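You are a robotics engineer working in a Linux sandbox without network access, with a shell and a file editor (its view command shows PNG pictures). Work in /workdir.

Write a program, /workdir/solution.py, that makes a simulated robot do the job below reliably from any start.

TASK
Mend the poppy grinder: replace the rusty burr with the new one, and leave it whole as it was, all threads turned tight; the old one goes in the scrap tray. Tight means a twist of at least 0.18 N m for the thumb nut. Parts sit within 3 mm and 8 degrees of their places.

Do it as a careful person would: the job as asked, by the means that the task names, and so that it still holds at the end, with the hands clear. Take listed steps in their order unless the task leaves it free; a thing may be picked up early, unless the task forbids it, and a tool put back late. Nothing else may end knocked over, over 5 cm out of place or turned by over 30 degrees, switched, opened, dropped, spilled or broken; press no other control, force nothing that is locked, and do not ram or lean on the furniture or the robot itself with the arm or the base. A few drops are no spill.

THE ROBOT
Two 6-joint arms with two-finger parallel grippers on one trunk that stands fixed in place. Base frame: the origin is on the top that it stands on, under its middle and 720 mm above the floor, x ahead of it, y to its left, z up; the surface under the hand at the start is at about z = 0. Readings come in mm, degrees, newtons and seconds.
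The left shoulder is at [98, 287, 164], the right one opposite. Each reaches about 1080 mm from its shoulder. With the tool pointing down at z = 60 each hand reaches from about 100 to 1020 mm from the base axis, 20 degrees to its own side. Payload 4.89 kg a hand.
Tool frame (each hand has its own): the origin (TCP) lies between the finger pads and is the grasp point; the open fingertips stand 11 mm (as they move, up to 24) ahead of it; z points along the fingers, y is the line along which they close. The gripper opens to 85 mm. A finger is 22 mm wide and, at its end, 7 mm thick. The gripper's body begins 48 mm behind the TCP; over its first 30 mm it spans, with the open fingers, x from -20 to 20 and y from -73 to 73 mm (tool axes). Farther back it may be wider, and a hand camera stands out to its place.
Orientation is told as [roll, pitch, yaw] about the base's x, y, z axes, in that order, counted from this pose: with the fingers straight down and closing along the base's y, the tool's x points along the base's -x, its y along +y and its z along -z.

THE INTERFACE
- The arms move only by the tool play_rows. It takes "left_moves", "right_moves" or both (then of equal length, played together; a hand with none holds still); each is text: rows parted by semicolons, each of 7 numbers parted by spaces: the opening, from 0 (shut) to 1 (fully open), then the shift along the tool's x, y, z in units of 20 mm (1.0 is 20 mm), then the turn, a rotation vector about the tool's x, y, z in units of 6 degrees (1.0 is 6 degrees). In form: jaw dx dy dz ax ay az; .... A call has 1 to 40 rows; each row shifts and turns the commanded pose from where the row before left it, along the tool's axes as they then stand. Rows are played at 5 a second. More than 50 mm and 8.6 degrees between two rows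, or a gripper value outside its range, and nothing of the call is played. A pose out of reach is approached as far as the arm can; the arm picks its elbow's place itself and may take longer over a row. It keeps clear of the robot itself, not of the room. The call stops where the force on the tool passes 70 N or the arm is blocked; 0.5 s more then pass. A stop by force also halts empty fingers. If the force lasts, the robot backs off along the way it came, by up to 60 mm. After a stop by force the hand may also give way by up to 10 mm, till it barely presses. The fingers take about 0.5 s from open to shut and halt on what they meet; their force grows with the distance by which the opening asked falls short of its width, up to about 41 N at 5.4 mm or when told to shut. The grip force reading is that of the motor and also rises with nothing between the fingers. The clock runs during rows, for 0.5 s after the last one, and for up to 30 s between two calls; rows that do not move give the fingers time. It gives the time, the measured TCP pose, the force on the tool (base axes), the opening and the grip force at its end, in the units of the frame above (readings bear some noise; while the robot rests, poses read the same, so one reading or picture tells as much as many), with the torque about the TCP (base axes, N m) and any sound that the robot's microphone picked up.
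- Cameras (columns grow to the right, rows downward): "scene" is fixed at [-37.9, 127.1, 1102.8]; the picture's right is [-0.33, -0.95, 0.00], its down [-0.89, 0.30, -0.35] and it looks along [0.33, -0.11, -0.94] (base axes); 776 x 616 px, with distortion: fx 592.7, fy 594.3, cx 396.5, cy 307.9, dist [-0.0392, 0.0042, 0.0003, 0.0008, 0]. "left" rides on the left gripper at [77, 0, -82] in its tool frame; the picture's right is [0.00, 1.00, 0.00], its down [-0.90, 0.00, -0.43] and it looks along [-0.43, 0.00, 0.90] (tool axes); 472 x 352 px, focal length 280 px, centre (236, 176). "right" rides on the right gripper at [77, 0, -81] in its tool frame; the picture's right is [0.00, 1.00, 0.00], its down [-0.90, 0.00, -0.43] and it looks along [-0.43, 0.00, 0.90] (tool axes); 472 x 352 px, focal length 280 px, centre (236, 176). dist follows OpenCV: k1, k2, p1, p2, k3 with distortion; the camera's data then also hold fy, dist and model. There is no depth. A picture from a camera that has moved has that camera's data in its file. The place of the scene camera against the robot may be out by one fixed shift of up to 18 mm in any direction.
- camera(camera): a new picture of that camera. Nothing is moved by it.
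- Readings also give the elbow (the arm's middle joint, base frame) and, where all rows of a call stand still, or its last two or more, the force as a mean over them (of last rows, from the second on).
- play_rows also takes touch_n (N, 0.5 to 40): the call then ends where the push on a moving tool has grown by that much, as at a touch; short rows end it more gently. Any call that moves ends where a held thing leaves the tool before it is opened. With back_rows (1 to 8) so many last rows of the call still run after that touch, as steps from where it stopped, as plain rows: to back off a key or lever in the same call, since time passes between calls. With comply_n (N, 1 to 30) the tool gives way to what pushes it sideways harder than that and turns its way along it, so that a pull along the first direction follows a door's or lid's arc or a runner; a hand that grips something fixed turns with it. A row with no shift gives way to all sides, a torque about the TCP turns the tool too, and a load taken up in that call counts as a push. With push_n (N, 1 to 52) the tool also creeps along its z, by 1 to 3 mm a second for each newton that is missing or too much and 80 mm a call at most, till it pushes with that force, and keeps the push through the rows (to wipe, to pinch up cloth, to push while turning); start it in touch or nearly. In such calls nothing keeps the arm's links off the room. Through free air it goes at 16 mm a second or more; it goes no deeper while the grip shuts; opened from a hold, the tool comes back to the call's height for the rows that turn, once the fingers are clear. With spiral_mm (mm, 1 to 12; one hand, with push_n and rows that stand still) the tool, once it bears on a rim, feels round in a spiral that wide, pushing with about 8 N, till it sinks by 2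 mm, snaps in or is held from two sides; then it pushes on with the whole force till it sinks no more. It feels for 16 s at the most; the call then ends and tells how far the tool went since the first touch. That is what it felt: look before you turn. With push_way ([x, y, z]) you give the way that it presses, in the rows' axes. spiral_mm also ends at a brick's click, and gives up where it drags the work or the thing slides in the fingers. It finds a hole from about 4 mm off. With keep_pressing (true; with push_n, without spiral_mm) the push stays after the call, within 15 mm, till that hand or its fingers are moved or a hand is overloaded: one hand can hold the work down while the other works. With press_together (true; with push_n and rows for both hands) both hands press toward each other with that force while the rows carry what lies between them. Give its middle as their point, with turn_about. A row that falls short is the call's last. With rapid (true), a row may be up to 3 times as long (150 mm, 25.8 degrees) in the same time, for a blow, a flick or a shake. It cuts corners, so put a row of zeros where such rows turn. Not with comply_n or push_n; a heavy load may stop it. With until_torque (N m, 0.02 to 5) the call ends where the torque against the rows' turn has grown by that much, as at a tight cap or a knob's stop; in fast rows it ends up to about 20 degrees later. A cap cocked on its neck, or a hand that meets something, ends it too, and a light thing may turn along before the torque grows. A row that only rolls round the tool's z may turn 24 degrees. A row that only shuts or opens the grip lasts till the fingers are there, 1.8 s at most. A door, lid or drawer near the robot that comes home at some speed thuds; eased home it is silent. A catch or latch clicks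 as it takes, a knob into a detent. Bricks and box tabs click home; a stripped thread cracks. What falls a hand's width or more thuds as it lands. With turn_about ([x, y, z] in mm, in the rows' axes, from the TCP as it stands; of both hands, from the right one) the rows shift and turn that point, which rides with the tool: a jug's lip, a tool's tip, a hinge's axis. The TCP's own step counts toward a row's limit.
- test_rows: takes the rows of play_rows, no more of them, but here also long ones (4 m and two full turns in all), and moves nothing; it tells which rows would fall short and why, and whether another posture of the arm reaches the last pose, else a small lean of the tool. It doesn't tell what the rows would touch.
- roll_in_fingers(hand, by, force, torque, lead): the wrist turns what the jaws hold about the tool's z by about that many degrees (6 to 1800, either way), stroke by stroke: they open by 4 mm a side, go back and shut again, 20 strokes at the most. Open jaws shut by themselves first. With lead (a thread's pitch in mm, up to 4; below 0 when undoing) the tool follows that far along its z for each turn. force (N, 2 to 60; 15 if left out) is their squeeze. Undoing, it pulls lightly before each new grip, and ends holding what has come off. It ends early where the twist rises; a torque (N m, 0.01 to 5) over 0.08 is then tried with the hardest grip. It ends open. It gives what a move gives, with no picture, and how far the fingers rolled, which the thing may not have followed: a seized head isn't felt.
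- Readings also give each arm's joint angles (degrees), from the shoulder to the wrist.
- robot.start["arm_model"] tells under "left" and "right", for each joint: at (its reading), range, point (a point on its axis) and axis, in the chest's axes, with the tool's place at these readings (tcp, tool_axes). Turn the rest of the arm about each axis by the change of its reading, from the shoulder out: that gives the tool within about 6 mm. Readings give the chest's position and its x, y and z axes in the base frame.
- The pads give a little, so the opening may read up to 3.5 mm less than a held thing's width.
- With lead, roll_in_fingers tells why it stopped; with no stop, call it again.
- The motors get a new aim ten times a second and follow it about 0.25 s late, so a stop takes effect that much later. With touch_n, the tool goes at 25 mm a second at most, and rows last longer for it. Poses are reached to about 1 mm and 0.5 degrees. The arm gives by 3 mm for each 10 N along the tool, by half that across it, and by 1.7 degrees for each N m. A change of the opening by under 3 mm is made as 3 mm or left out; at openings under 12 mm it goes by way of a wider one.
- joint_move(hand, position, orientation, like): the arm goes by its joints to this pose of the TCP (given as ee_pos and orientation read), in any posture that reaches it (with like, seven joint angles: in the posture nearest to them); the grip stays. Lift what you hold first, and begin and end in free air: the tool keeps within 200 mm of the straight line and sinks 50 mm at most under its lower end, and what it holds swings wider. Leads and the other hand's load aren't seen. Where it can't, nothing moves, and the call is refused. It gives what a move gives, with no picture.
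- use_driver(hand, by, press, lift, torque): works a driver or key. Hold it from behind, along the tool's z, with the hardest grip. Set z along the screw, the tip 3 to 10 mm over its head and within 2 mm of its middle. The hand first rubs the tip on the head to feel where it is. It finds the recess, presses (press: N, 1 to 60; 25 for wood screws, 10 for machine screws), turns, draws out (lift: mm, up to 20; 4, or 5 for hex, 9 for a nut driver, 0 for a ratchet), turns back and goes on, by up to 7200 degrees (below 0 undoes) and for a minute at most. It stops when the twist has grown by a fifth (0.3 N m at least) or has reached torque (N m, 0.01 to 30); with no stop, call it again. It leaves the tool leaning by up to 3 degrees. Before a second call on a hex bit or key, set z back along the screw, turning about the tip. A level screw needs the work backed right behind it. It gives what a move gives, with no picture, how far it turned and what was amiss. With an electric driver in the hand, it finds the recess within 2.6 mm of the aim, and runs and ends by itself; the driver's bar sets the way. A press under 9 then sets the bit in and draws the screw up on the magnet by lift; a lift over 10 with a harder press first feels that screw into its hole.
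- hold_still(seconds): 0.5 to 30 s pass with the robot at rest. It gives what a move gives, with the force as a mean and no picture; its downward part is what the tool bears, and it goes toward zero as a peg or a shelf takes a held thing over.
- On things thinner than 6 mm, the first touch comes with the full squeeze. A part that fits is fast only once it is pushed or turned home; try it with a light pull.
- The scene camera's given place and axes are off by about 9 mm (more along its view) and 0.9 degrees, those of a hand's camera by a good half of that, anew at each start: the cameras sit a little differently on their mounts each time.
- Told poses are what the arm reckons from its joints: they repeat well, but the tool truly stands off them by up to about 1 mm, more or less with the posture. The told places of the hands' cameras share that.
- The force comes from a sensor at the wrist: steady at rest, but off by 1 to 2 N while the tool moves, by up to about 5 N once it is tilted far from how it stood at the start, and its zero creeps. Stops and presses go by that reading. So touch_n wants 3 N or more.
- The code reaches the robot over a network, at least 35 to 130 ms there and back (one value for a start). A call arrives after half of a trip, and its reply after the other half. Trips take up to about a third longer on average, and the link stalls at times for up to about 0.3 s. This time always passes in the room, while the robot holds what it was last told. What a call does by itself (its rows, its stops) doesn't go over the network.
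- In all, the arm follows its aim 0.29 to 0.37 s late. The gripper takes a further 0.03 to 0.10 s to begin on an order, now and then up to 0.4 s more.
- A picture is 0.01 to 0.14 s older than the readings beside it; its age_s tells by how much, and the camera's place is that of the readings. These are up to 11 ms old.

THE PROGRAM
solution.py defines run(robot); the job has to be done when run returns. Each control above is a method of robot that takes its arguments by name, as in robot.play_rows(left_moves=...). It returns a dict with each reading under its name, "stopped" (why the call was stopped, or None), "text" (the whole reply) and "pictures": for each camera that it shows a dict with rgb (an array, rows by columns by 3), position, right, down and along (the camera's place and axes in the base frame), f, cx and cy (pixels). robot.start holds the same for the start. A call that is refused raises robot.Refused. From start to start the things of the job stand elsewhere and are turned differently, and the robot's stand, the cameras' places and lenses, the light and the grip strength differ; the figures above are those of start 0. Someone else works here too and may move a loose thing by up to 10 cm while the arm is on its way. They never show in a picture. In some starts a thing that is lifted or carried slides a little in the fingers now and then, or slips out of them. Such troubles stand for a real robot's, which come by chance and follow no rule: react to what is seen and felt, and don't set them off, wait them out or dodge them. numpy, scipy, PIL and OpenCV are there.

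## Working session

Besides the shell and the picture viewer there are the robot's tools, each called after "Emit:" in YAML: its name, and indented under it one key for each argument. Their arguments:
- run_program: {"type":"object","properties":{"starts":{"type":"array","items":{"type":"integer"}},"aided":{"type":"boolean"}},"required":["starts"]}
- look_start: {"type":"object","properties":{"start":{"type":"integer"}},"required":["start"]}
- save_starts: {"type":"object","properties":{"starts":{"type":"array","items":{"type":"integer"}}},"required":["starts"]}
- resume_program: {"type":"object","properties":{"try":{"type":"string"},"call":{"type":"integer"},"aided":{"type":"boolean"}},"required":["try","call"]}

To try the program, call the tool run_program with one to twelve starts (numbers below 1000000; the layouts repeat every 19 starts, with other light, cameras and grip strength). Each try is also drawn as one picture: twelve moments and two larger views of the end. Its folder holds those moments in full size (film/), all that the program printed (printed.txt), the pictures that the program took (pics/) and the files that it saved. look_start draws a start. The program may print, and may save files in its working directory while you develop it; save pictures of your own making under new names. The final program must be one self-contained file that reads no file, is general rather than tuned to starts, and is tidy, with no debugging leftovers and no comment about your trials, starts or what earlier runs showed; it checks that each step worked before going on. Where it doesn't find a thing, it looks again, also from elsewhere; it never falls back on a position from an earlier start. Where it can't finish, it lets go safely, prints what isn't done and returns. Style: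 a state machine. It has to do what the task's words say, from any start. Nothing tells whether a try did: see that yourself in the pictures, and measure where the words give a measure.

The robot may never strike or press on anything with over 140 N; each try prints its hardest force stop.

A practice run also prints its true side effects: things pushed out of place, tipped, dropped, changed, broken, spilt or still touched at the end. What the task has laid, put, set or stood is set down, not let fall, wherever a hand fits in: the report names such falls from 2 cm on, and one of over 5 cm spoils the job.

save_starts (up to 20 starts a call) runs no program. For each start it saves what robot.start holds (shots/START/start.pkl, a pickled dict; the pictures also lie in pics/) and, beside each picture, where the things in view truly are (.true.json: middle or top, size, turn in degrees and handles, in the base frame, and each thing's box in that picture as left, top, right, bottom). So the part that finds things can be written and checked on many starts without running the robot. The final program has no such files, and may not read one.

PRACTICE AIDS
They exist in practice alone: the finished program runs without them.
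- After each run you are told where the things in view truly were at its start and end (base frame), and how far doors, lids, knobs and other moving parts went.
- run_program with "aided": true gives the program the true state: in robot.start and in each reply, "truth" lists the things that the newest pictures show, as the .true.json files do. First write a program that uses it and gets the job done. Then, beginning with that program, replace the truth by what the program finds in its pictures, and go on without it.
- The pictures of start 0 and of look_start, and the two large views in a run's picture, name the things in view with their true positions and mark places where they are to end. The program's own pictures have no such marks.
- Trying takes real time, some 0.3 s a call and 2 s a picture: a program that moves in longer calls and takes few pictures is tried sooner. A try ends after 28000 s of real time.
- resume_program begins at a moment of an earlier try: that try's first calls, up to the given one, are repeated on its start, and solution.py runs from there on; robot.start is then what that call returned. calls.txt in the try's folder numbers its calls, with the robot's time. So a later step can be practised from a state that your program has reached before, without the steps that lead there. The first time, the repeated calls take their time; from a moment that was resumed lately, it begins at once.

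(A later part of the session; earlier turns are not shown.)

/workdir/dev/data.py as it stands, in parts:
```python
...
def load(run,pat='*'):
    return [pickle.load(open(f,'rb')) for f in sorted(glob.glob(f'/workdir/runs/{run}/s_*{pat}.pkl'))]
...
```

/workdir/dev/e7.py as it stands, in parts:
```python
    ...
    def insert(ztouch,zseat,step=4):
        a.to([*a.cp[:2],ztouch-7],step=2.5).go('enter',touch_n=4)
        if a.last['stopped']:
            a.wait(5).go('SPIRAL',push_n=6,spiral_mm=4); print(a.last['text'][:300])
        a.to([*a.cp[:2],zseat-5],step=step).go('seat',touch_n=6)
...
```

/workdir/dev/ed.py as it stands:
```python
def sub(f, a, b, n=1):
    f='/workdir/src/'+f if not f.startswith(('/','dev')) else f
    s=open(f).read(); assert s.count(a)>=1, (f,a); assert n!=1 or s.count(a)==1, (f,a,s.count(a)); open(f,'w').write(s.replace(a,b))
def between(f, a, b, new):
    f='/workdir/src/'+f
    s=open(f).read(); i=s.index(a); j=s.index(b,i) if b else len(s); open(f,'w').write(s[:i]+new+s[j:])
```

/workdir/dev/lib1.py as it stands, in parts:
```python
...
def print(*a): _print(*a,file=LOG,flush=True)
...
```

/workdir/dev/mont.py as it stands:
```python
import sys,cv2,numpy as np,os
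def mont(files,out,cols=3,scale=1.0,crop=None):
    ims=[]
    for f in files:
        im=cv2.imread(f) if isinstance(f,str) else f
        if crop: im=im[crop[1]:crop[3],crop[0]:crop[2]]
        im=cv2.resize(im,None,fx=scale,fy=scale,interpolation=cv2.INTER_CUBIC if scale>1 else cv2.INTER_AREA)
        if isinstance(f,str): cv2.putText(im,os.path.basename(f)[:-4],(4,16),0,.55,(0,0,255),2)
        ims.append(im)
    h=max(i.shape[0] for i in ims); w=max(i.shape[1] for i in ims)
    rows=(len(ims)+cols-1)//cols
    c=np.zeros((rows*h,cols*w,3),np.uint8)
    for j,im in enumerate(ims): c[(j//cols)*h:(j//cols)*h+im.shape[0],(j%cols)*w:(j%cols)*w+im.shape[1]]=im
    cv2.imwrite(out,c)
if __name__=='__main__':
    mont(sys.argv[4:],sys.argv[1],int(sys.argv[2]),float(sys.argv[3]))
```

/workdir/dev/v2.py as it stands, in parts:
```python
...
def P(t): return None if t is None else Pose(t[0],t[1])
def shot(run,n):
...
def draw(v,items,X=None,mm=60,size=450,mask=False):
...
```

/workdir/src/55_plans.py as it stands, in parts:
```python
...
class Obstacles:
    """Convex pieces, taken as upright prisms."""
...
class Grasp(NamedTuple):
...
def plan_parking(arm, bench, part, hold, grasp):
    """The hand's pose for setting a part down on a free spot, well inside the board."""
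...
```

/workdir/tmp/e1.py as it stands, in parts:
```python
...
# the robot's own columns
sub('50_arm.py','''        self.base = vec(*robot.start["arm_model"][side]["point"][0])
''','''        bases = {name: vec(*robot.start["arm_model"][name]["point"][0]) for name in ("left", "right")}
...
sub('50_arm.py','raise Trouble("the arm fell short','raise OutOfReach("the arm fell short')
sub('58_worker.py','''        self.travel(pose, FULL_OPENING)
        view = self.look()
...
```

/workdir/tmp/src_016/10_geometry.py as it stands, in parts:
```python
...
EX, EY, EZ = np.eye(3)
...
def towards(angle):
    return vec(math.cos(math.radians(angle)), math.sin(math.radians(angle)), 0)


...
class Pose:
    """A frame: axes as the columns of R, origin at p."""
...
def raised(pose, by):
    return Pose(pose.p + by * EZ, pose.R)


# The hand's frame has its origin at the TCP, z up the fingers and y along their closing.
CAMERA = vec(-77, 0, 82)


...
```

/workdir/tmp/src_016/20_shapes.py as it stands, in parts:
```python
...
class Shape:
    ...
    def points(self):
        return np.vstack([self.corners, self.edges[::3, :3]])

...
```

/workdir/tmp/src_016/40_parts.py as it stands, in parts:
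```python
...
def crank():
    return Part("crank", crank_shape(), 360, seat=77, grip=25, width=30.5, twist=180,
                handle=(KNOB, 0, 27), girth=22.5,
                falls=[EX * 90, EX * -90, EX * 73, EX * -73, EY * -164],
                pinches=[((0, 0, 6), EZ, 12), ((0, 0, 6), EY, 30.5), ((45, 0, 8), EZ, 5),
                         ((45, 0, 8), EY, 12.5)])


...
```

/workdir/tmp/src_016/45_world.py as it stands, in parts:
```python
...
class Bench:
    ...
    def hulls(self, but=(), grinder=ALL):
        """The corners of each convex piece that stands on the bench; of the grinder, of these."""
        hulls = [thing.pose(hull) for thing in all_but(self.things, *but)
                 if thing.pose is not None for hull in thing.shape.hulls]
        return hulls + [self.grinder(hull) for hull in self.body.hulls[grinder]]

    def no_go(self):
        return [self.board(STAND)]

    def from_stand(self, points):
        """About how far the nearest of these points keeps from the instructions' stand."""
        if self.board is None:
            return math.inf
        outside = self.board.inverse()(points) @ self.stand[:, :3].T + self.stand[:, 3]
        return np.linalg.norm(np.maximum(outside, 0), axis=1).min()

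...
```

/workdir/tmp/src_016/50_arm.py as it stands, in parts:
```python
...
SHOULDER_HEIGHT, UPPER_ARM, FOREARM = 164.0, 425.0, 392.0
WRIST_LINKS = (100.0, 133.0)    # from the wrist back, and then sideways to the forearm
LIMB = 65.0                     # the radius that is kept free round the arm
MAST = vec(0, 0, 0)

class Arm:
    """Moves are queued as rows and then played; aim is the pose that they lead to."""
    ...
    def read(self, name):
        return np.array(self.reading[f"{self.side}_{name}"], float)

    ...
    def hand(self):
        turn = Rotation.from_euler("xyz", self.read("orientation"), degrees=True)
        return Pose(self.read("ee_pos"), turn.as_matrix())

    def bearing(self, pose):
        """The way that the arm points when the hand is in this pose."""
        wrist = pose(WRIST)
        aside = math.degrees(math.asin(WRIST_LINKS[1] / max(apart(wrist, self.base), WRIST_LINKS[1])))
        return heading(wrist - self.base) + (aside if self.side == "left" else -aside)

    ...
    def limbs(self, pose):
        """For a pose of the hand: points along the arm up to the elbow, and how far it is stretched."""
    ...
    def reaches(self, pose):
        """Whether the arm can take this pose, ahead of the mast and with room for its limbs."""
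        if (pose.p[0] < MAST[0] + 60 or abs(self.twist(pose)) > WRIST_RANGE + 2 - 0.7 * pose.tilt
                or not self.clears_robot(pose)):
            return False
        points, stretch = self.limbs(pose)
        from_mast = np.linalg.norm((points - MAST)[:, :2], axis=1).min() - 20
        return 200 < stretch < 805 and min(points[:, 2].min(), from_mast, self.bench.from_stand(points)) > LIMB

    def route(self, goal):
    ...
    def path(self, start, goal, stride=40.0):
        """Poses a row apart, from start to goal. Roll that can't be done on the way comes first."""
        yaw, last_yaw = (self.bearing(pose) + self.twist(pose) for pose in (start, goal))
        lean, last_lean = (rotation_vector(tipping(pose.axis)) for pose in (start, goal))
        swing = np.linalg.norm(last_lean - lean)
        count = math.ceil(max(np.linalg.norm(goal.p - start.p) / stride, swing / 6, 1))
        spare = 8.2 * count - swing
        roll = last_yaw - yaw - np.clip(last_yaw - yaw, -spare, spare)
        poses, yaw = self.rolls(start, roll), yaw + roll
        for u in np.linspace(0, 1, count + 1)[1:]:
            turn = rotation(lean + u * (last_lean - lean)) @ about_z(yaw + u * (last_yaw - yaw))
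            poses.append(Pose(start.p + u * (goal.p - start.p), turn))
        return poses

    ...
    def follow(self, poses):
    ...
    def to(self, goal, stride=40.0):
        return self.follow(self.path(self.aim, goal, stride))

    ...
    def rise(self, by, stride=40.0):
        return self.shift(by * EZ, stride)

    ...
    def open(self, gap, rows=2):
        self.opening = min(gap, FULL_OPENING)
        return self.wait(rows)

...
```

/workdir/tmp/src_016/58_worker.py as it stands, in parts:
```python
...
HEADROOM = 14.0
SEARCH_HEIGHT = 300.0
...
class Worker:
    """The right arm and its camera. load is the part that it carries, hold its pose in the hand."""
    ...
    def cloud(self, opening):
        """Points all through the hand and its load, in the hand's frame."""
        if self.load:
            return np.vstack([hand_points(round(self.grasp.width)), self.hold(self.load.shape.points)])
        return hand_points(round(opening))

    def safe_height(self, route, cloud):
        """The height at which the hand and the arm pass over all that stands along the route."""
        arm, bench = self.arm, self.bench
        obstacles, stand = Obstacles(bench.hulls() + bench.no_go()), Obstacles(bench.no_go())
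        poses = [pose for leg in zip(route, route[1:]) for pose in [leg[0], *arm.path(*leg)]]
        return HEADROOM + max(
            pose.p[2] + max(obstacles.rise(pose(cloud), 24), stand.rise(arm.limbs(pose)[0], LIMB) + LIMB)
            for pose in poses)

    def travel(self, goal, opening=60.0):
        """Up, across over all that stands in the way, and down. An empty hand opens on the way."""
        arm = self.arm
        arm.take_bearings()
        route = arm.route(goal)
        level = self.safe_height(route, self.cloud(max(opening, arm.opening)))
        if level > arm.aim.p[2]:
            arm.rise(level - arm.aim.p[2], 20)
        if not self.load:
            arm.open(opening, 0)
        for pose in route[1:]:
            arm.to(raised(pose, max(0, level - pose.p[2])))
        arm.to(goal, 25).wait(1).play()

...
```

```bash
cd /workdir && sed -n 150,215p runs/016_start132/log.txt | cut -c1-170; cat > tmp/k132.py <<'E'
exec(open('/workdir/dev/v2.py').read())
ims=[]
for n in (30,31,32,33,34,35):
    b,v=shot('016_start132',n)
    t=v.truth
    print(n,[(k[:12],np.round(x['centre']).tolist(),x['yaw']) for k,x in t.items() if 'grinder' in k])
    items=[(b.body,b.grinder)]
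    if v.d['load']: items.append((b.crank.shape,v.hand@P(v.d['hold'])))
    elif b.crank.pose is not None: items.append((b.crank.shape,b.crank.pose))
    ims.append(draw(v,items,size=560))
cv2.imwrite('tmp/o.png',np.vstack([np.hstack(ims[:3]),np.hstack(ims[3:])]))
E
python3 tmp/k132.py
```

```text
 98   shot 27
       spot scrap tray 328.1 157.9 12.0 yaw 94.2 tilt 0.0 s 0.77 e 0.76 c 0.79 v 1.00 err 1.1 -2.1 0.0 dyaw 0.2 0.0s
 99 201.7 r5  321.0 43.5 102.7 | 0.0 0.1 118.3 | F 0.3 -0.2 -0.3 | Tz 0.02 | g 85.1    
100   shot 28
       spot collar 320.5 43.2 12.0 yaw 0.0 tilt 0.0 s 0.78 e 0.77 c 0.80 v 1.00 err 0.5 0.2 -0.7 0.0s
101 203.5 r4  382.3 42.9 106.0 | 0.0 0.1 118.3 | F 0.0 -0.4 -0.4 | Tz 0.01 | g 85.1    
102   shot 29
       spot thumb nut 382.8 42.9 12.0 yaw 118.8 tilt 0.0 s 0.83 e 0.71 c 1.00 v 1.00 err 0.8 -0.1 0.1 0.0s
== fetch crank
103 205.8 r7  277.1 -6.4 142.0 | -0.1 0.1 118.3 | F 0.6 0.0 -0.2 | Tz 0.01 | g 85.1    
104   shot 30
       spot crank 321.1 1.3 27.0 yaw -134.2 tilt 91.1 s 0.76 e 0.71 c 0.99 v 1.00 err 2.3 0.6 0.9 dyaw 11.8 0.0s
105 208.2 r7  277.5 -6.4 141.8 | -0.1 0.1 38.5 | F 0.6 -0.4 -0.3 | Tz -0.01 | g 85.1    
106   shot 31
       refine crank 321.0 1.2 27.1 yaw -137.0 tilt 91.4 s 0.75 e 0.72 c 0.96 v 1.00 err 1.9 1.1 -0.4 dyaw 9.0 0.1s
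       grasp crank w 22 lean 15->15 cost 72 spare 20 aside 0.0 0.0 0.0
107 212.9 r10 237.9 -27.7 88.1 | 0.1 14.9 -55.3 | F 0.7 -0.1 0.6 | Tz 0.02 | g 42.3    
108 214.3 r3  238.0 -27.6 83.8 | 0.2 14.8 -55.3 | F 0.5 0.3 0.6 | Tz 0.03 | g 42.3    
109 216.5 r7  238.2 -27.4 53.8 | 0.2 14.8 -55.3 | F 0.6 0.1 0.3 | Tz 0.03 | g 42.3 touch_n=7   
110 218.3 r1  238.2 -27.5 53.8 | 0.2 14.8 -55.3 | F 0.8 0.1 0.3 | Tz 0.02 | g 23.5    
111 220.1 r5  241.2 -31.3 68.4 | 0.1 14.9 -55.3 | F 0.6 -0.2 -1.2 | Tz -0.01 | g 23.5    
        # crank 278.0 -10.0 47.0 yaw -146.0 tilt 93 [23.0, 71.0]
112   shot 32
       spot_in_hand crank 324.6 -3.1 42.2 yaw -137.5 tilt 92.1 s 0.79 e 0.73 c 0.99 v 0.55 err 2.4 0.0 0.3 dyaw 8.5 0.0s
== put_aside crank
113 226.1 r18 378.2 -78.2 82.5 | -0.1 14.9 60.0 | F 0.0 -0.4 -1.0 | Tz 0.02 | g 23.5    
        # crank 343.0 -53.0 61.0 yaw -30.0 tilt 93 [37.0, 85.0]
114   shot 33
       spot_in_hand crank 317.2 -14.7 56.0 yaw -22.0 tilt 92.9 s 0.80 e 0.75 c 1.00 v 0.53 err -0.5 1.5 -0.3 dyaw 8.0 0.0s
115 227.5 r2  377.7 -78.4 65.6 | -0.1 14.9 60.0 | F -0.1 -0.3 -0.8 | Tz 0.01 | g 23.5    
116 229.2 r11 378.1 -78.3 53.5 | -0.1 14.9 60.0 | F -0.2 -0.1 -0.9 | Tz 0.02 | g 23.5 touch_n=4 the force on the tool changed by as much  
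117 231.2 r5  377.9 -78.7 89.0 | -0.1 14.9 60.0 | F 0.2 -0.4 -1.0 | Tz -0.01 | g 44.0    
118 233.4 r7  341.9 -51.2 142.9 | 0.0 -0.1 60.0 | F 0.9 -0.6 0.0 | Tz 0.0 | g 84.8    
        # crank 338.0 -54.0 26.0 yaw -35.0 tilt 90 [8.0, 44.0]
119   shot 34
       spot crank 316.2 -13.5 26.4 yaw -37.6 tilt 90.8 s 0.77 e 0.73 c 0.99 v 1.00 err 0.6 1.6 -1.7 dyaw -2.6 2.6s
== take_off rusty burr
120 238.4 r7  197.3 30.2 137.5 | 0.0 0.0 64.4 | F 1.0 -0.7 0.0 | Tz 0.01 | g 36.1    
121 239.7 r3  197.4 29.9 132.2 | 0.0 0.1 64.4 | F 0.7 -0.1 -0.3 | Tz 0.02 | g 36.1    
122 241.1 r3  197.4 31.2 132.1 | 0.0 0.1 64.4 | F 0.8 -0.5 -0.4 | Tz 0.01 | g 36.1    
123 243.3 r7  197.5 31.2 102.3 | 0.0 0.1 64.4 | F 0.5 -0.1 0.1 | Tz 0.03 | g 36.1 touch_n=7   
124 244.5 r1  197.7 31.1 102.3 | -0.1 0.0 64.4 | F 1.8 -0.8 0.2 | Tz 0.01 | g 16.0    
125 246.7 r10 197.6 31.0 176.0 | 0.0 -0.1 64.4 | F 0.7 -0.4 -0.4 | Tz -0.01 | g 0.0  the held thing left the tool; the comman  
!! TAKE_OFF: stopped in row 9 (right hand): the held thing left the tool; the commanded pose is now the measured one
== recover rusty burr
126 248.3 r3  197.6 31.0 181.4 | 0.0 0.0 64.4 | F 0.3 -0.6 0.2 | Tz -0.01 | g 44.8    
== take_stock rusty burr
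127 250.3 r6  197.5 30.9 200.2 | 0.0 0.0 4.3 | F 0.4 -0.6 -0.3 | Tz 0.0 | g 50.1    
128   shot 35
129 252.6 r7  197.5 31.0 200.0 | 0.0 0.0 94.3 | F 0.4 -0.4 -0.7 | Tz -0.01 | g 50.1    
130   shot 36
131 254.7 r4  198.7 31.2 159.5 | 0.0 0.1 88.2 | F 0.5 -0.3 0.3 | Tz 0.02 | g 50.1    
132   shot 37
       spot_on_post rusty burr 199.1 31.2 39.8 yaw -98.7 tilt 0.5 s 0.71 e 0.54 c 0.98 v 1.00 err 1.1 -0.0 0.3 dyaw -5.7 0.1s
== take_off rusty burr
133 256.5 r4  198.9 31.2 137.1 | 0.0 0.1 111.4 | F 0.8 -0.5 0.4 | Tz 0.02 | g 36.1    
134 258.1 r3  198.9 31.3 132.0 | 0.0 0.1 111.4 | F 0.6 -0.1 0.3 | Tz 0.02 | g 36.1    
135 260.2 r7  198.8 31.2 102.3 | 0.0 0.1 111.4 | F 0.3 -0.7 0.2 | Tz 0.01 | g 36.1 touch_n=7   
136 261.4 r1  198.8 31.2 102.4 | 0.0 0.1 111.4 | F 0.4 -1.1 0.5 | Tz 0.0 | g 16.0    
137 264.4 r10 198.8 31.1 187.5 | 0.0 0.1 111.4 | F 0.7 -0.7 -2.4 | Tz -0.01 | g 16.0    
        # old 198.0 31.0 148.0 yaw -99.0 tilt 0 [124.0, 173.0]
138   shot 38
       spot_in_hand rusty burr 198.9 30.8 124.1 yaw -98.6 tilt 0.8 s 0.76 e 0.63 c 0.99 v 0.64 err 0.7 0.1 0.7 dyaw 0.4 0.1s
== scrap rusty burr
139 267.4 r10 327.5 158.6 136.6 | 0.0 0.1 111.4 | F 0.4 -0.6 -1.5 | Tz 0.01 | g 16.0    
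        # old 327.0 158.0 98.0 yaw -99.0 tilt 0 [73.0, 122.0]
30 [('poppy grinde', [275.0, -7.0, 33.0], -146.0), ('poppy grinde', [272.0, 36.0, 6.0], -85.0), ('poppy grinde', [192.0, 30.0, 62.0], -85.0)]
31 [('poppy grinde', [275.0, -7.0, 33.0], -146.0), ('poppy grinde', [272.0, 36.0, 6.0], -85.0), ('poppy grinde', [192.0, 30.0, 62.0], -85.0)]
32 [('poppy grinde', [278.0, -10.0, 47.0], -146.0), ('poppy grinde', [192.0, 30.0, 62.0], -85.0), ('poppy grinde', [272.0, 36.0, 6.0], -85.0)]
33 [('poppy grinde', [343.0, -53.0, 61.0], -30.0), ('poppy grinde', [272.0, 36.0, 6.0], -85.0), ('poppy grinde', [192.0, 30.0, 62.0], -85.0), ('poppy grinde', [521.0, -424.0, 133.0], -77.0)]
34 [('poppy grinde', [338.0, -54.0, 26.0], -35.0), ('poppy grinde', [272.0, 36.0, 6.0], -85.0), ('poppy grinde', [192.0, 30.0, 62.0], -85.0), ('poppy grinde', [521.0, -424.0, 133.0], -77.0)]
35 [('poppy grinde', [338.0, -54.0, 26.0], -35.0), ('poppy grinde', [193.0, 31.0, 62.0], -91.0), ('poppy grinde', [272.0, 36.0, 6.0], -85.0)]
```

View /workdir/tmp/o.png

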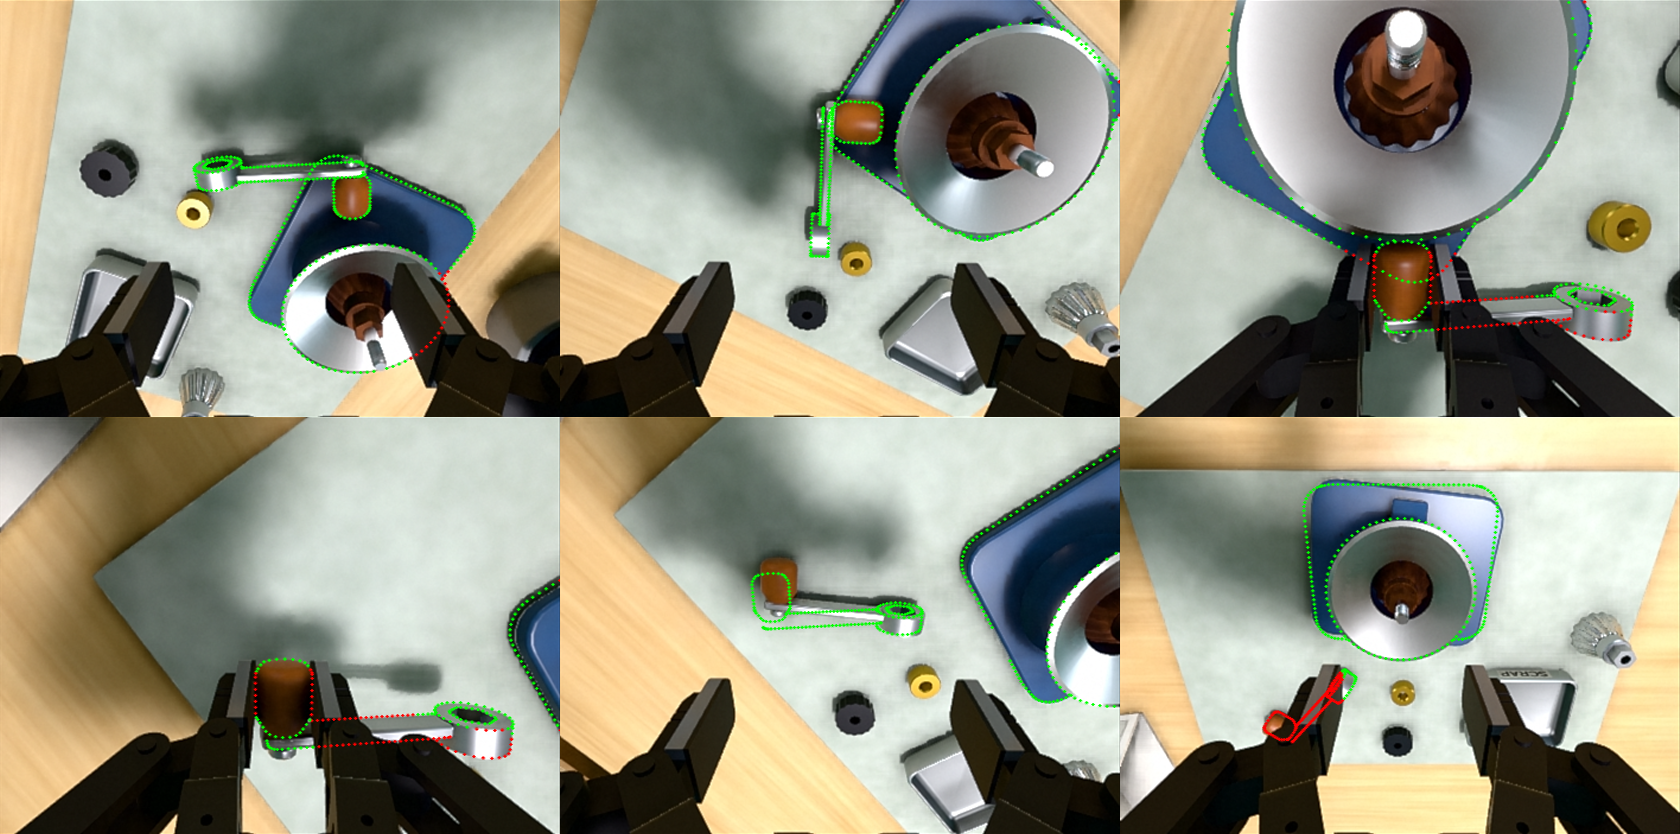

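```bash
cd /workdir && awk '/lean 55->-35/{f=1} f{print; n++} n>70{exit}' runs/016_start134/log.txt | cut -c1-170; grep -n "grinder" runs/016_start134/log.txt | head -3
```

```text
       grasp thumb nut w 31 lean 55->-35 cost 38 spare 20 aside 0.0 0.0 0.0
281 450.3 r14 424.4 93.1 69.8 | 0.4 55.2 60.4 | F 0.4 3.1 0.0 | Tz 0.13 | g 50.5    
282 451.6 r3  424.2 93.1 65.8 | 0.4 55.2 60.4 | F 0.2 3.0 0.0 | Tz 0.14 | g 50.5    
283 453.7 r7  424.0 92.9 35.0 | 0.5 55.2 60.4 | F 0.8 2.5 0.4 | Tz 0.06 | g 50.5 touch_n=7   
284 455.5 r1  424.0 92.9 35.1 | 0.5 55.2 60.4 | F 0.2 2.5 0.5 | Tz 0.11 | g 31.5    
285 457.2 r5  424.3 93.1 50.1 | 0.5 55.2 60.4 | F 0.5 3.2 -0.6 | Tz 0.1 | g 31.5    
        # nut 418.0 82.0 35.0 yaw -173.0 tilt 180 [27.0, 43.0]
286   shot 89
       spot_in_hand thumb nut 418.2 82.5 43.2 yaw 141.4 tilt 179.6 s 0.77 e 0.63 c 0.99 v 0.86 err 0.2 0.5 0.1 0.0s
== put_aside thumb nut
287 464.2 r30 452.4 75.3 68.2 | -0.1 -34.7 29.9 | F -0.9 -0.3 -0.2 | Tz 0.05 | g 31.5    
        # nut 466.0 82.0 56.0 yaw 120.0 tilt 90 [33.0, 78.0]
288   shot 90
       spot_in_hand thumb nut 457.9 78.6 55.9 yaw -160.2 tilt 90.2 s 0.79 e 0.65 c 0.99 v 0.87 err -1.1 0.6 -0.1 0.0s
289 465.4 r2  452.5 75.3 52.4 | -0.1 -34.7 29.9 | F -0.6 0.0 -0.7 | Tz 0.03 | g 31.5    
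290 467.1 r8  452.4 75.5 40.3 | -0.1 -34.7 29.9 | F -0.7 -0.3 0.2 | Tz 0.05 | g 31.5 touch_n=4 the force on the tool changed by as much  
291 469.0 r5  452.1 74.9 75.4 | 0.0 -34.7 29.9 | F -0.6 -0.4 -0.8 | Tz 0.06 | g 50.5    
292 473.4 r18 464.3 82.0 106.2 | 0.1 -0.2 29.9 | F -0.2 -0.4 -0.1 | Tz -0.01 | g 85.1    
        # nut 468.0 79.0 27.0 yaw 120.0 tilt 90 [6.0, 48.0]
293   shot 91
       spot thumb nut 477.3 85.1 28.0 yaw -151.2 tilt 90.0 s 0.81 e 0.72 c 0.99 v 1.00 err 2.2 2.2 1.0 0.1s
== fetch thumb nut
294 474.9 r3  469.3 80.5 106.2 | 0.1 -0.2 29.9 | F -0.4 0.3 -0.3 | Tz -0.01 | g 85.1    
295   shot 92
       spot thumb nut 477.2 85.2 28.0 yaw -150.4 tilt 90.0 s 0.81 e 0.72 c 0.99 v 1.00 err 2.1 2.2 1.0 0.0s
296 477.2 r7  469.4 80.5 106.0 | -0.1 -0.1 110.0 | F -0.6 -0.1 -0.2 | Tz 0.02 | g 85.1    
297   shot 93
       refine thumb nut 460.1 75.3 28.0 yaw -150.3 tilt 90.0 s 0.76 e 0.65 c 0.97 v 1.00 err -0.9 0.3 1.0 0.1s
       grasp thumb nut w 31 lean 60->-30 cost 38 spare 20 aside 0.0 0.0 0.0
298 482.7 r22 479.6 85.8 70.3 | -0.3 59.9 29.5 | F 0.4 2.1 0.2 | Tz 0.14 | g 50.5    
299 483.9 r3  479.6 86.2 64.9 | -0.3 59.9 29.5 | F 0.1 1.9 -0.2 | Tz 0.12 | g 50.5    
300 486.1 r7  479.8 86.2 35.4 | -0.3 59.9 29.5 | F 0.5 1.7 0.5 | Tz 0.07 | g 50.5 touch_n=7   
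301 487.3 r1  479.9 86.3 35.5 | -0.3 59.9 29.5 | F 0.2 2.1 0.5 | Tz 0.15 | g 29.6    
302 489.1 r5  479.4 86.1 50.2 | -0.3 59.9 29.5 | F 0.1 1.8 -0.4 | Tz 0.09 | g 29.6    
        # nut 467.0 79.0 42.0 yaw 120.0 tilt 90 [21.0, 63.0]
303   shot 94
       spot_in_hand thumb nut 460.6 75.4 42.8 yaw -150.4 tilt 89.8 s 0.77 e 0.73 c 0.85 v 0.69 err 0.6 0.4 0.8 0.0s
== put_aside thumb nut
304 491.4 r30 478.2 85.3 148.7 | -0.3 59.9 29.5 | F 0.4 1.8 -0.4 | Tz 0.11 | g 29.6    
!! PUT_ASIDE: the arm fell short of its aim
== recover thumb nut
305 492.7 r5  477.3 83.8 158.4 | -0.2 59.6 29.5 | F 0.2 2.5 -1.1 | Tz 0.15 | g 29.6 touch_n=20   
!! RECOVER: the arm fell short of its aim
== recover thumb nut
306 494.0 r5  475.8 82.4 167.5 | -0.2 59.5 29.5 | F 0.4 2.0 -0.5 | Tz 0.1 | g 29.6 touch_n=20   
!! RECOVER: the arm fell short of its aim
== recover thumb nut
307 495.3 r5  474.5 81.6 177.4 | 0.6 59.2 30.2 | F 0.3 1.9 -0.5 | Tz 0.11 | g 29.6 touch_n=20   
!! RECOVER: the arm fell short of its aim
== recover thumb nut
308 496.6 r5  473.3 79.5 186.4 | 0.7 59.1 30.2 | F 0.3 2.1 -0.7 | Tz 0.12 | g 29.6 touch_n=20   
!! RECOVER: the arm fell short of its aim
== recover thumb nut
309 497.9 r5  471.6 78.7 195.2 | 0.1 58.7 29.7 | F 0.1 2.0 -1.0 | Tz 0.14 | g 29.6 touch_n=20   
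!! RECOVER: the arm fell short of its aim
== recover thumb nut
310 499.2 r5  469.9 76.4 205.3 | 0.1 58.6 29.7 | F 0.3 2.2 -0.7 | Tz 0.13 | g 29.6 touch_n=20   
!! RECOVER: the arm fell short of its aim
== recover thumb nut
311 500.5 r5  468.4 75.2 214.3 | 0.9 58.3 30.3 | F -0.1 1.7 -0.5 | Tz 0.09 | g 29.6 touch_n=20   
!! RECOVER: the arm fell short of its aim
== recover thumb nut
312 501.8 r5  467.0 73.7 223.7 | 0.9 58.1 29.9 | F -0.1 1.8 -0.8 | Tz 0.13 | g 29.6 touch_n=20   
!! RECOVER: the arm fell short of its aim
== recover thumb nut
313 502.9 r5  465.9 72.4 228.9 | 0.9 58.1 29.9 | F 0.2 1.9 -0.2 | Tz 0.1 | g 29.6 touch_n=20   
!! RECOVER: the arm fell short of its aim
== recover thumb nut
314 504.0 r5  465.3 71.2 233.6 | 1.0 57.9 29.9 | F 0.0 2.1 -0.8 | Tz 0.12 | g 29.6 touch_n=20   
!! RECOVER: the arm fell short of its aim
== recover thumb nut
28:   grinder 307.4 96.3 0.0 -96.6 crank -96.8 lens -2.4 1.7 -13.6 0.3 -0.2 -0.3
```

```bash
cd /workdir && cat > tmp/k134.py <<'E'
exec(open('/workdir/dev/v2.py').read())
class R: start=pickle.load(open('/workdir/shots/0/start.pkl','rb'))
b,v=shot('016_start134',94)
a=Arm(R,'right',b)
print(a.base)
for p,o in [((479.4,86.1,50.2),(-0.3,59.9,29.5)),((478.2,85.3,148.7),(-0.3,59.9,29.5)),((477.3,83.8,158.4),(-0.2,59.6,29.5)),((473.3,79.5,186.4),(0.7,59.1,30.2)),((465.3,71.2,233.6),(1.0,57.9,29.9))]:
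    h=Pose(p,Rotation.from_euler('xyz',o,degrees=True).as_matrix())
    pts,s=a.limbs(h); print(round(s,1),round(b.from_stand(pts)))
E
python3 tmp/k134.py; ls shots | head -40 | tr '\n' ' '; python3 - <<'E'
import pickle,glob
for f in sorted(glob.glob('/workdir/shots/*/start.pkl'))[:20]:
    d=pickle.load(open(f,'rb')); print(f.split('/')[-2],d['arm_model']['right']['point'][0],d['chest position'] if 'chest position' in d else [k for k in d if 'chest' in k])
E
```

```text
[  60. -420.    0.]
801.3 103
817.3 105
817.0 107
817.0 115
817.0 138
0 1 10 11 12 13 14 15 16 17 18 2 3 4 5 6 7 8 9 0 [60.0, -420.0, 0.0] [-0.0, -0.2, 163.9]
1 [60.0, -420.0, 0.0] [-0.0, 0.1, 164.0]
10 [60.0, -420.0, 0.0] [-0.0, -0.0, 164.0]
11 [60.0, -420.0, 0.0] [0.1, 0.1, 163.9]
12 [60.0, -420.0, 0.0] [-0.0, -0.1, 164.0]
13 [60.0, -420.0, 0.0] [0.1, 0.1, 163.9]
14 [60.0, -420.0, 0.0] [-0.0, -0.1, 164.0]
15 [60.0, -420.0, 0.0] [-0.0, 0.1, 164.0]
16 [60.0, -420.0, 0.0] [-0.1, -0.0, 164.0]
17 [60.0, -420.0, 0.0] [-0.1, 0.1, 163.9]
18 [60.0, -420.0, 0.0] [0.1, 0.1, 163.9]
2 [60.0, -420.0, 0.0] [0.0, 0.1, 164.0]
3 [60.0, -420.0, 0.0] [0.2, 0.1, 164.1]
4 [60.0, -420.0, 0.0] [-0.1, 0.0, 163.9]
5 [60.0, -420.0, 0.0] [0.0, -0.2, 164.1]
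6 [60.0, -420.0, 0.0] [0.1, 0.1, 163.9]
7 [60.0, -420.0, 0.0] [0.0, 0.0, 164.0]
8 [60.0, -420.0, 0.0] [-0.0, 0.0, 164.0]
9 [60.0, -420.0, 0.0] [-0.2, 0.1, 164.0]
```

```bash
cd /workdir && python3 - <<'E'
import sys; sys.path.insert(0,'dev')
from ed import *
sub('50_arm.py','''LIMB = 65.0                     # the radius that is kept free round the arm
''','''STRETCH = UPPER_ARM + FOREARM - 12
LIMB = 65.0                     # the radius that is kept free round the arm
''')
sub('50_arm.py','''        return 200 < stretch < 805 and min(points[:, 2].min(), from_mast, self.bench.from_stand(points)) > LIMB
''','''        room = min(points[:, 2].min(), from_mast, self.bench.from_stand(points))
        return 200 < stretch < STRETCH and room > LIMB

    def drawn_in(self, pose):
        """The pose, shifted towards the shoulder if the arm would be too short for it."""
        excess = max(0, self.limbs(pose)[1] - STRETCH - 5)
        return Pose(-1.2 * excess * towards(self.bearing(pose))) @ pose
''')
sub('50_arm.py','''            poses.append(Pose(start.p + u * (goal.p - start.p), turn))
''','''            poses.append(self.drawn_in(Pose(start.p + u * (goal.p - start.p), turn)))
''')
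between('58_worker.py','''        obstacles, stand = Obstacles(bench.hulls() + bench.no_go()), Obstacles(bench.no_go())''','''    def travel(''','''        obstacles = Obstacles(bench.hulls() + bench.no_go())
        poses = [pose for leg in zip(route, route[1:]) for pose in [leg[0], *arm.path(*leg)]]
        level = HEADROOM + max(pose.p[2] + obstacles.rise(pose(cloud), 24) for pose in poses)
        for pose in poses:
            while level < SEARCH_HEIGHT and bench.from_stand(arm.limbs(no_lower(pose, level))[0]) < LIMB:
                level = max(level, pose.p[2]) + 15
        return level

''')
sub('58_worker.py','arm.to(raised(pose, max(0, level - pose.p[2])))','arm.to(no_lower(pose, level))')
sub('10_geometry.py','''    return Pose(pose.p + by * EZ, pose.R)
''','''    return Pose(pose.p + by * EZ, pose.R)


def no_lower(pose, height):
    return raised(pose, max(0, height - pose.p[2]))
''')
E
python3 dev/mock.py | tail -8
cat >> tmp/k134.py <<'E'
w=Worker(R,b); a=w.arm; a.aim=v.hand; a.opening=0
w.load=b.nut; w.hold=P(v.d['hold']); w.grasp=Grasp(v.hand,30.7,-30.)
goal=raised(plan_parking(a,b,b.nut,w.hold,w.grasp),28)
route=a.route(goal); lv=w.safe_height(route,w.cloud(60)); print('level',lv,goal.p,goal.yaw,goal.tilt)
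for lv in (lv,250):
    a.aim=v.hand; a.rows=[]; ps=[]
    for g in (no_lower(a.aim,lv),no_lower(goal,lv),goal):
        q=a.path(a.aim,g,20); ps+=q; a.follow(q)
    print(max(a.limbs(p)[1] for p in ps),min(b.from_stand(a.limbs(p)[0]) for p in ps), max(np.linalg.norm(np.array(r.split(),float)[1:4])*20 for r in a.rows))
E
python3 tmp/k134.py
```

```text
324 INSPECT thumb nut [315.  35. 280.] 46 0 [  0.   0. 102.]
  t 324 calls 143 shots 50 twist 158 cpu 3.5 {'rusty burr': [-125.0, 158.0, 16.0], 'crank': [0.0, 0.0, 77.0], 'collar': [-0.0, 0.0, 89.0], 'thumb nut': [0.0, 0.0, 102.0], 'new burr': [-0.0, -0.0, 39.0]} 0
Done: the new burr is in, the thumb nut is tightened to 0.28 N m and the rusty burr is in the scrap tray.
  t 304 calls 131 shots 45 twist 158 cpu 2.6 {'rusty burr': [-155.0, 170.0, 16.0], 'crank': [0.0, -0.0, 77.0], 'collar': [-0.0, 0.0, 89.0], 'thumb nut': [0.0, 0.0, 102.0], 'new burr': [-0.0, -0.0, 39.0]} 0
Done: the new burr is in, the thumb nut is tightened to 0.28 N m and the rusty burr is in the scrap tray.
  t 305 calls 131 shots 45 twist 158 cpu 2.6 {'rusty burr': [-211.0, 105.0, 16.0], 'crank': [0.0, 0.0, 77.0], 'collar': [-0.0, -0.0, 89.0], 'thumb nut': [0.0, 0.0, 102.0], 'new burr': [-0.0, -0.0, 39.0]} 0
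Done: the new burr is in, the thumb nut is tightened to 0.28 N m and the rusty burr is in the scrap tray.
  t 308 calls 131 shots 45 twist 158 cpu 2.9 {'rusty burr': [-210.0, 116.0, 16.0], 'crank': [0.0, -0.0, 77.0], 'collar': [0.0, 0.0, 89.0], 'thumb nut': [0.0, 0.0, 102.0], 'new burr': [0.0, 0.0, 39.0]} 0
[  60. -420.    0.]
801.3 103
817.3 105
817.0 107
817.0 115
817.0 138
level 100.05771365940049 [448.48648074  79.40651412  62.68076118] 30.000000000000004 29.999999999999986
808.633675764695 105.05421173710715 18.68837475009531
809.9131981716413 105.46790627225167 21.541543144352495
```

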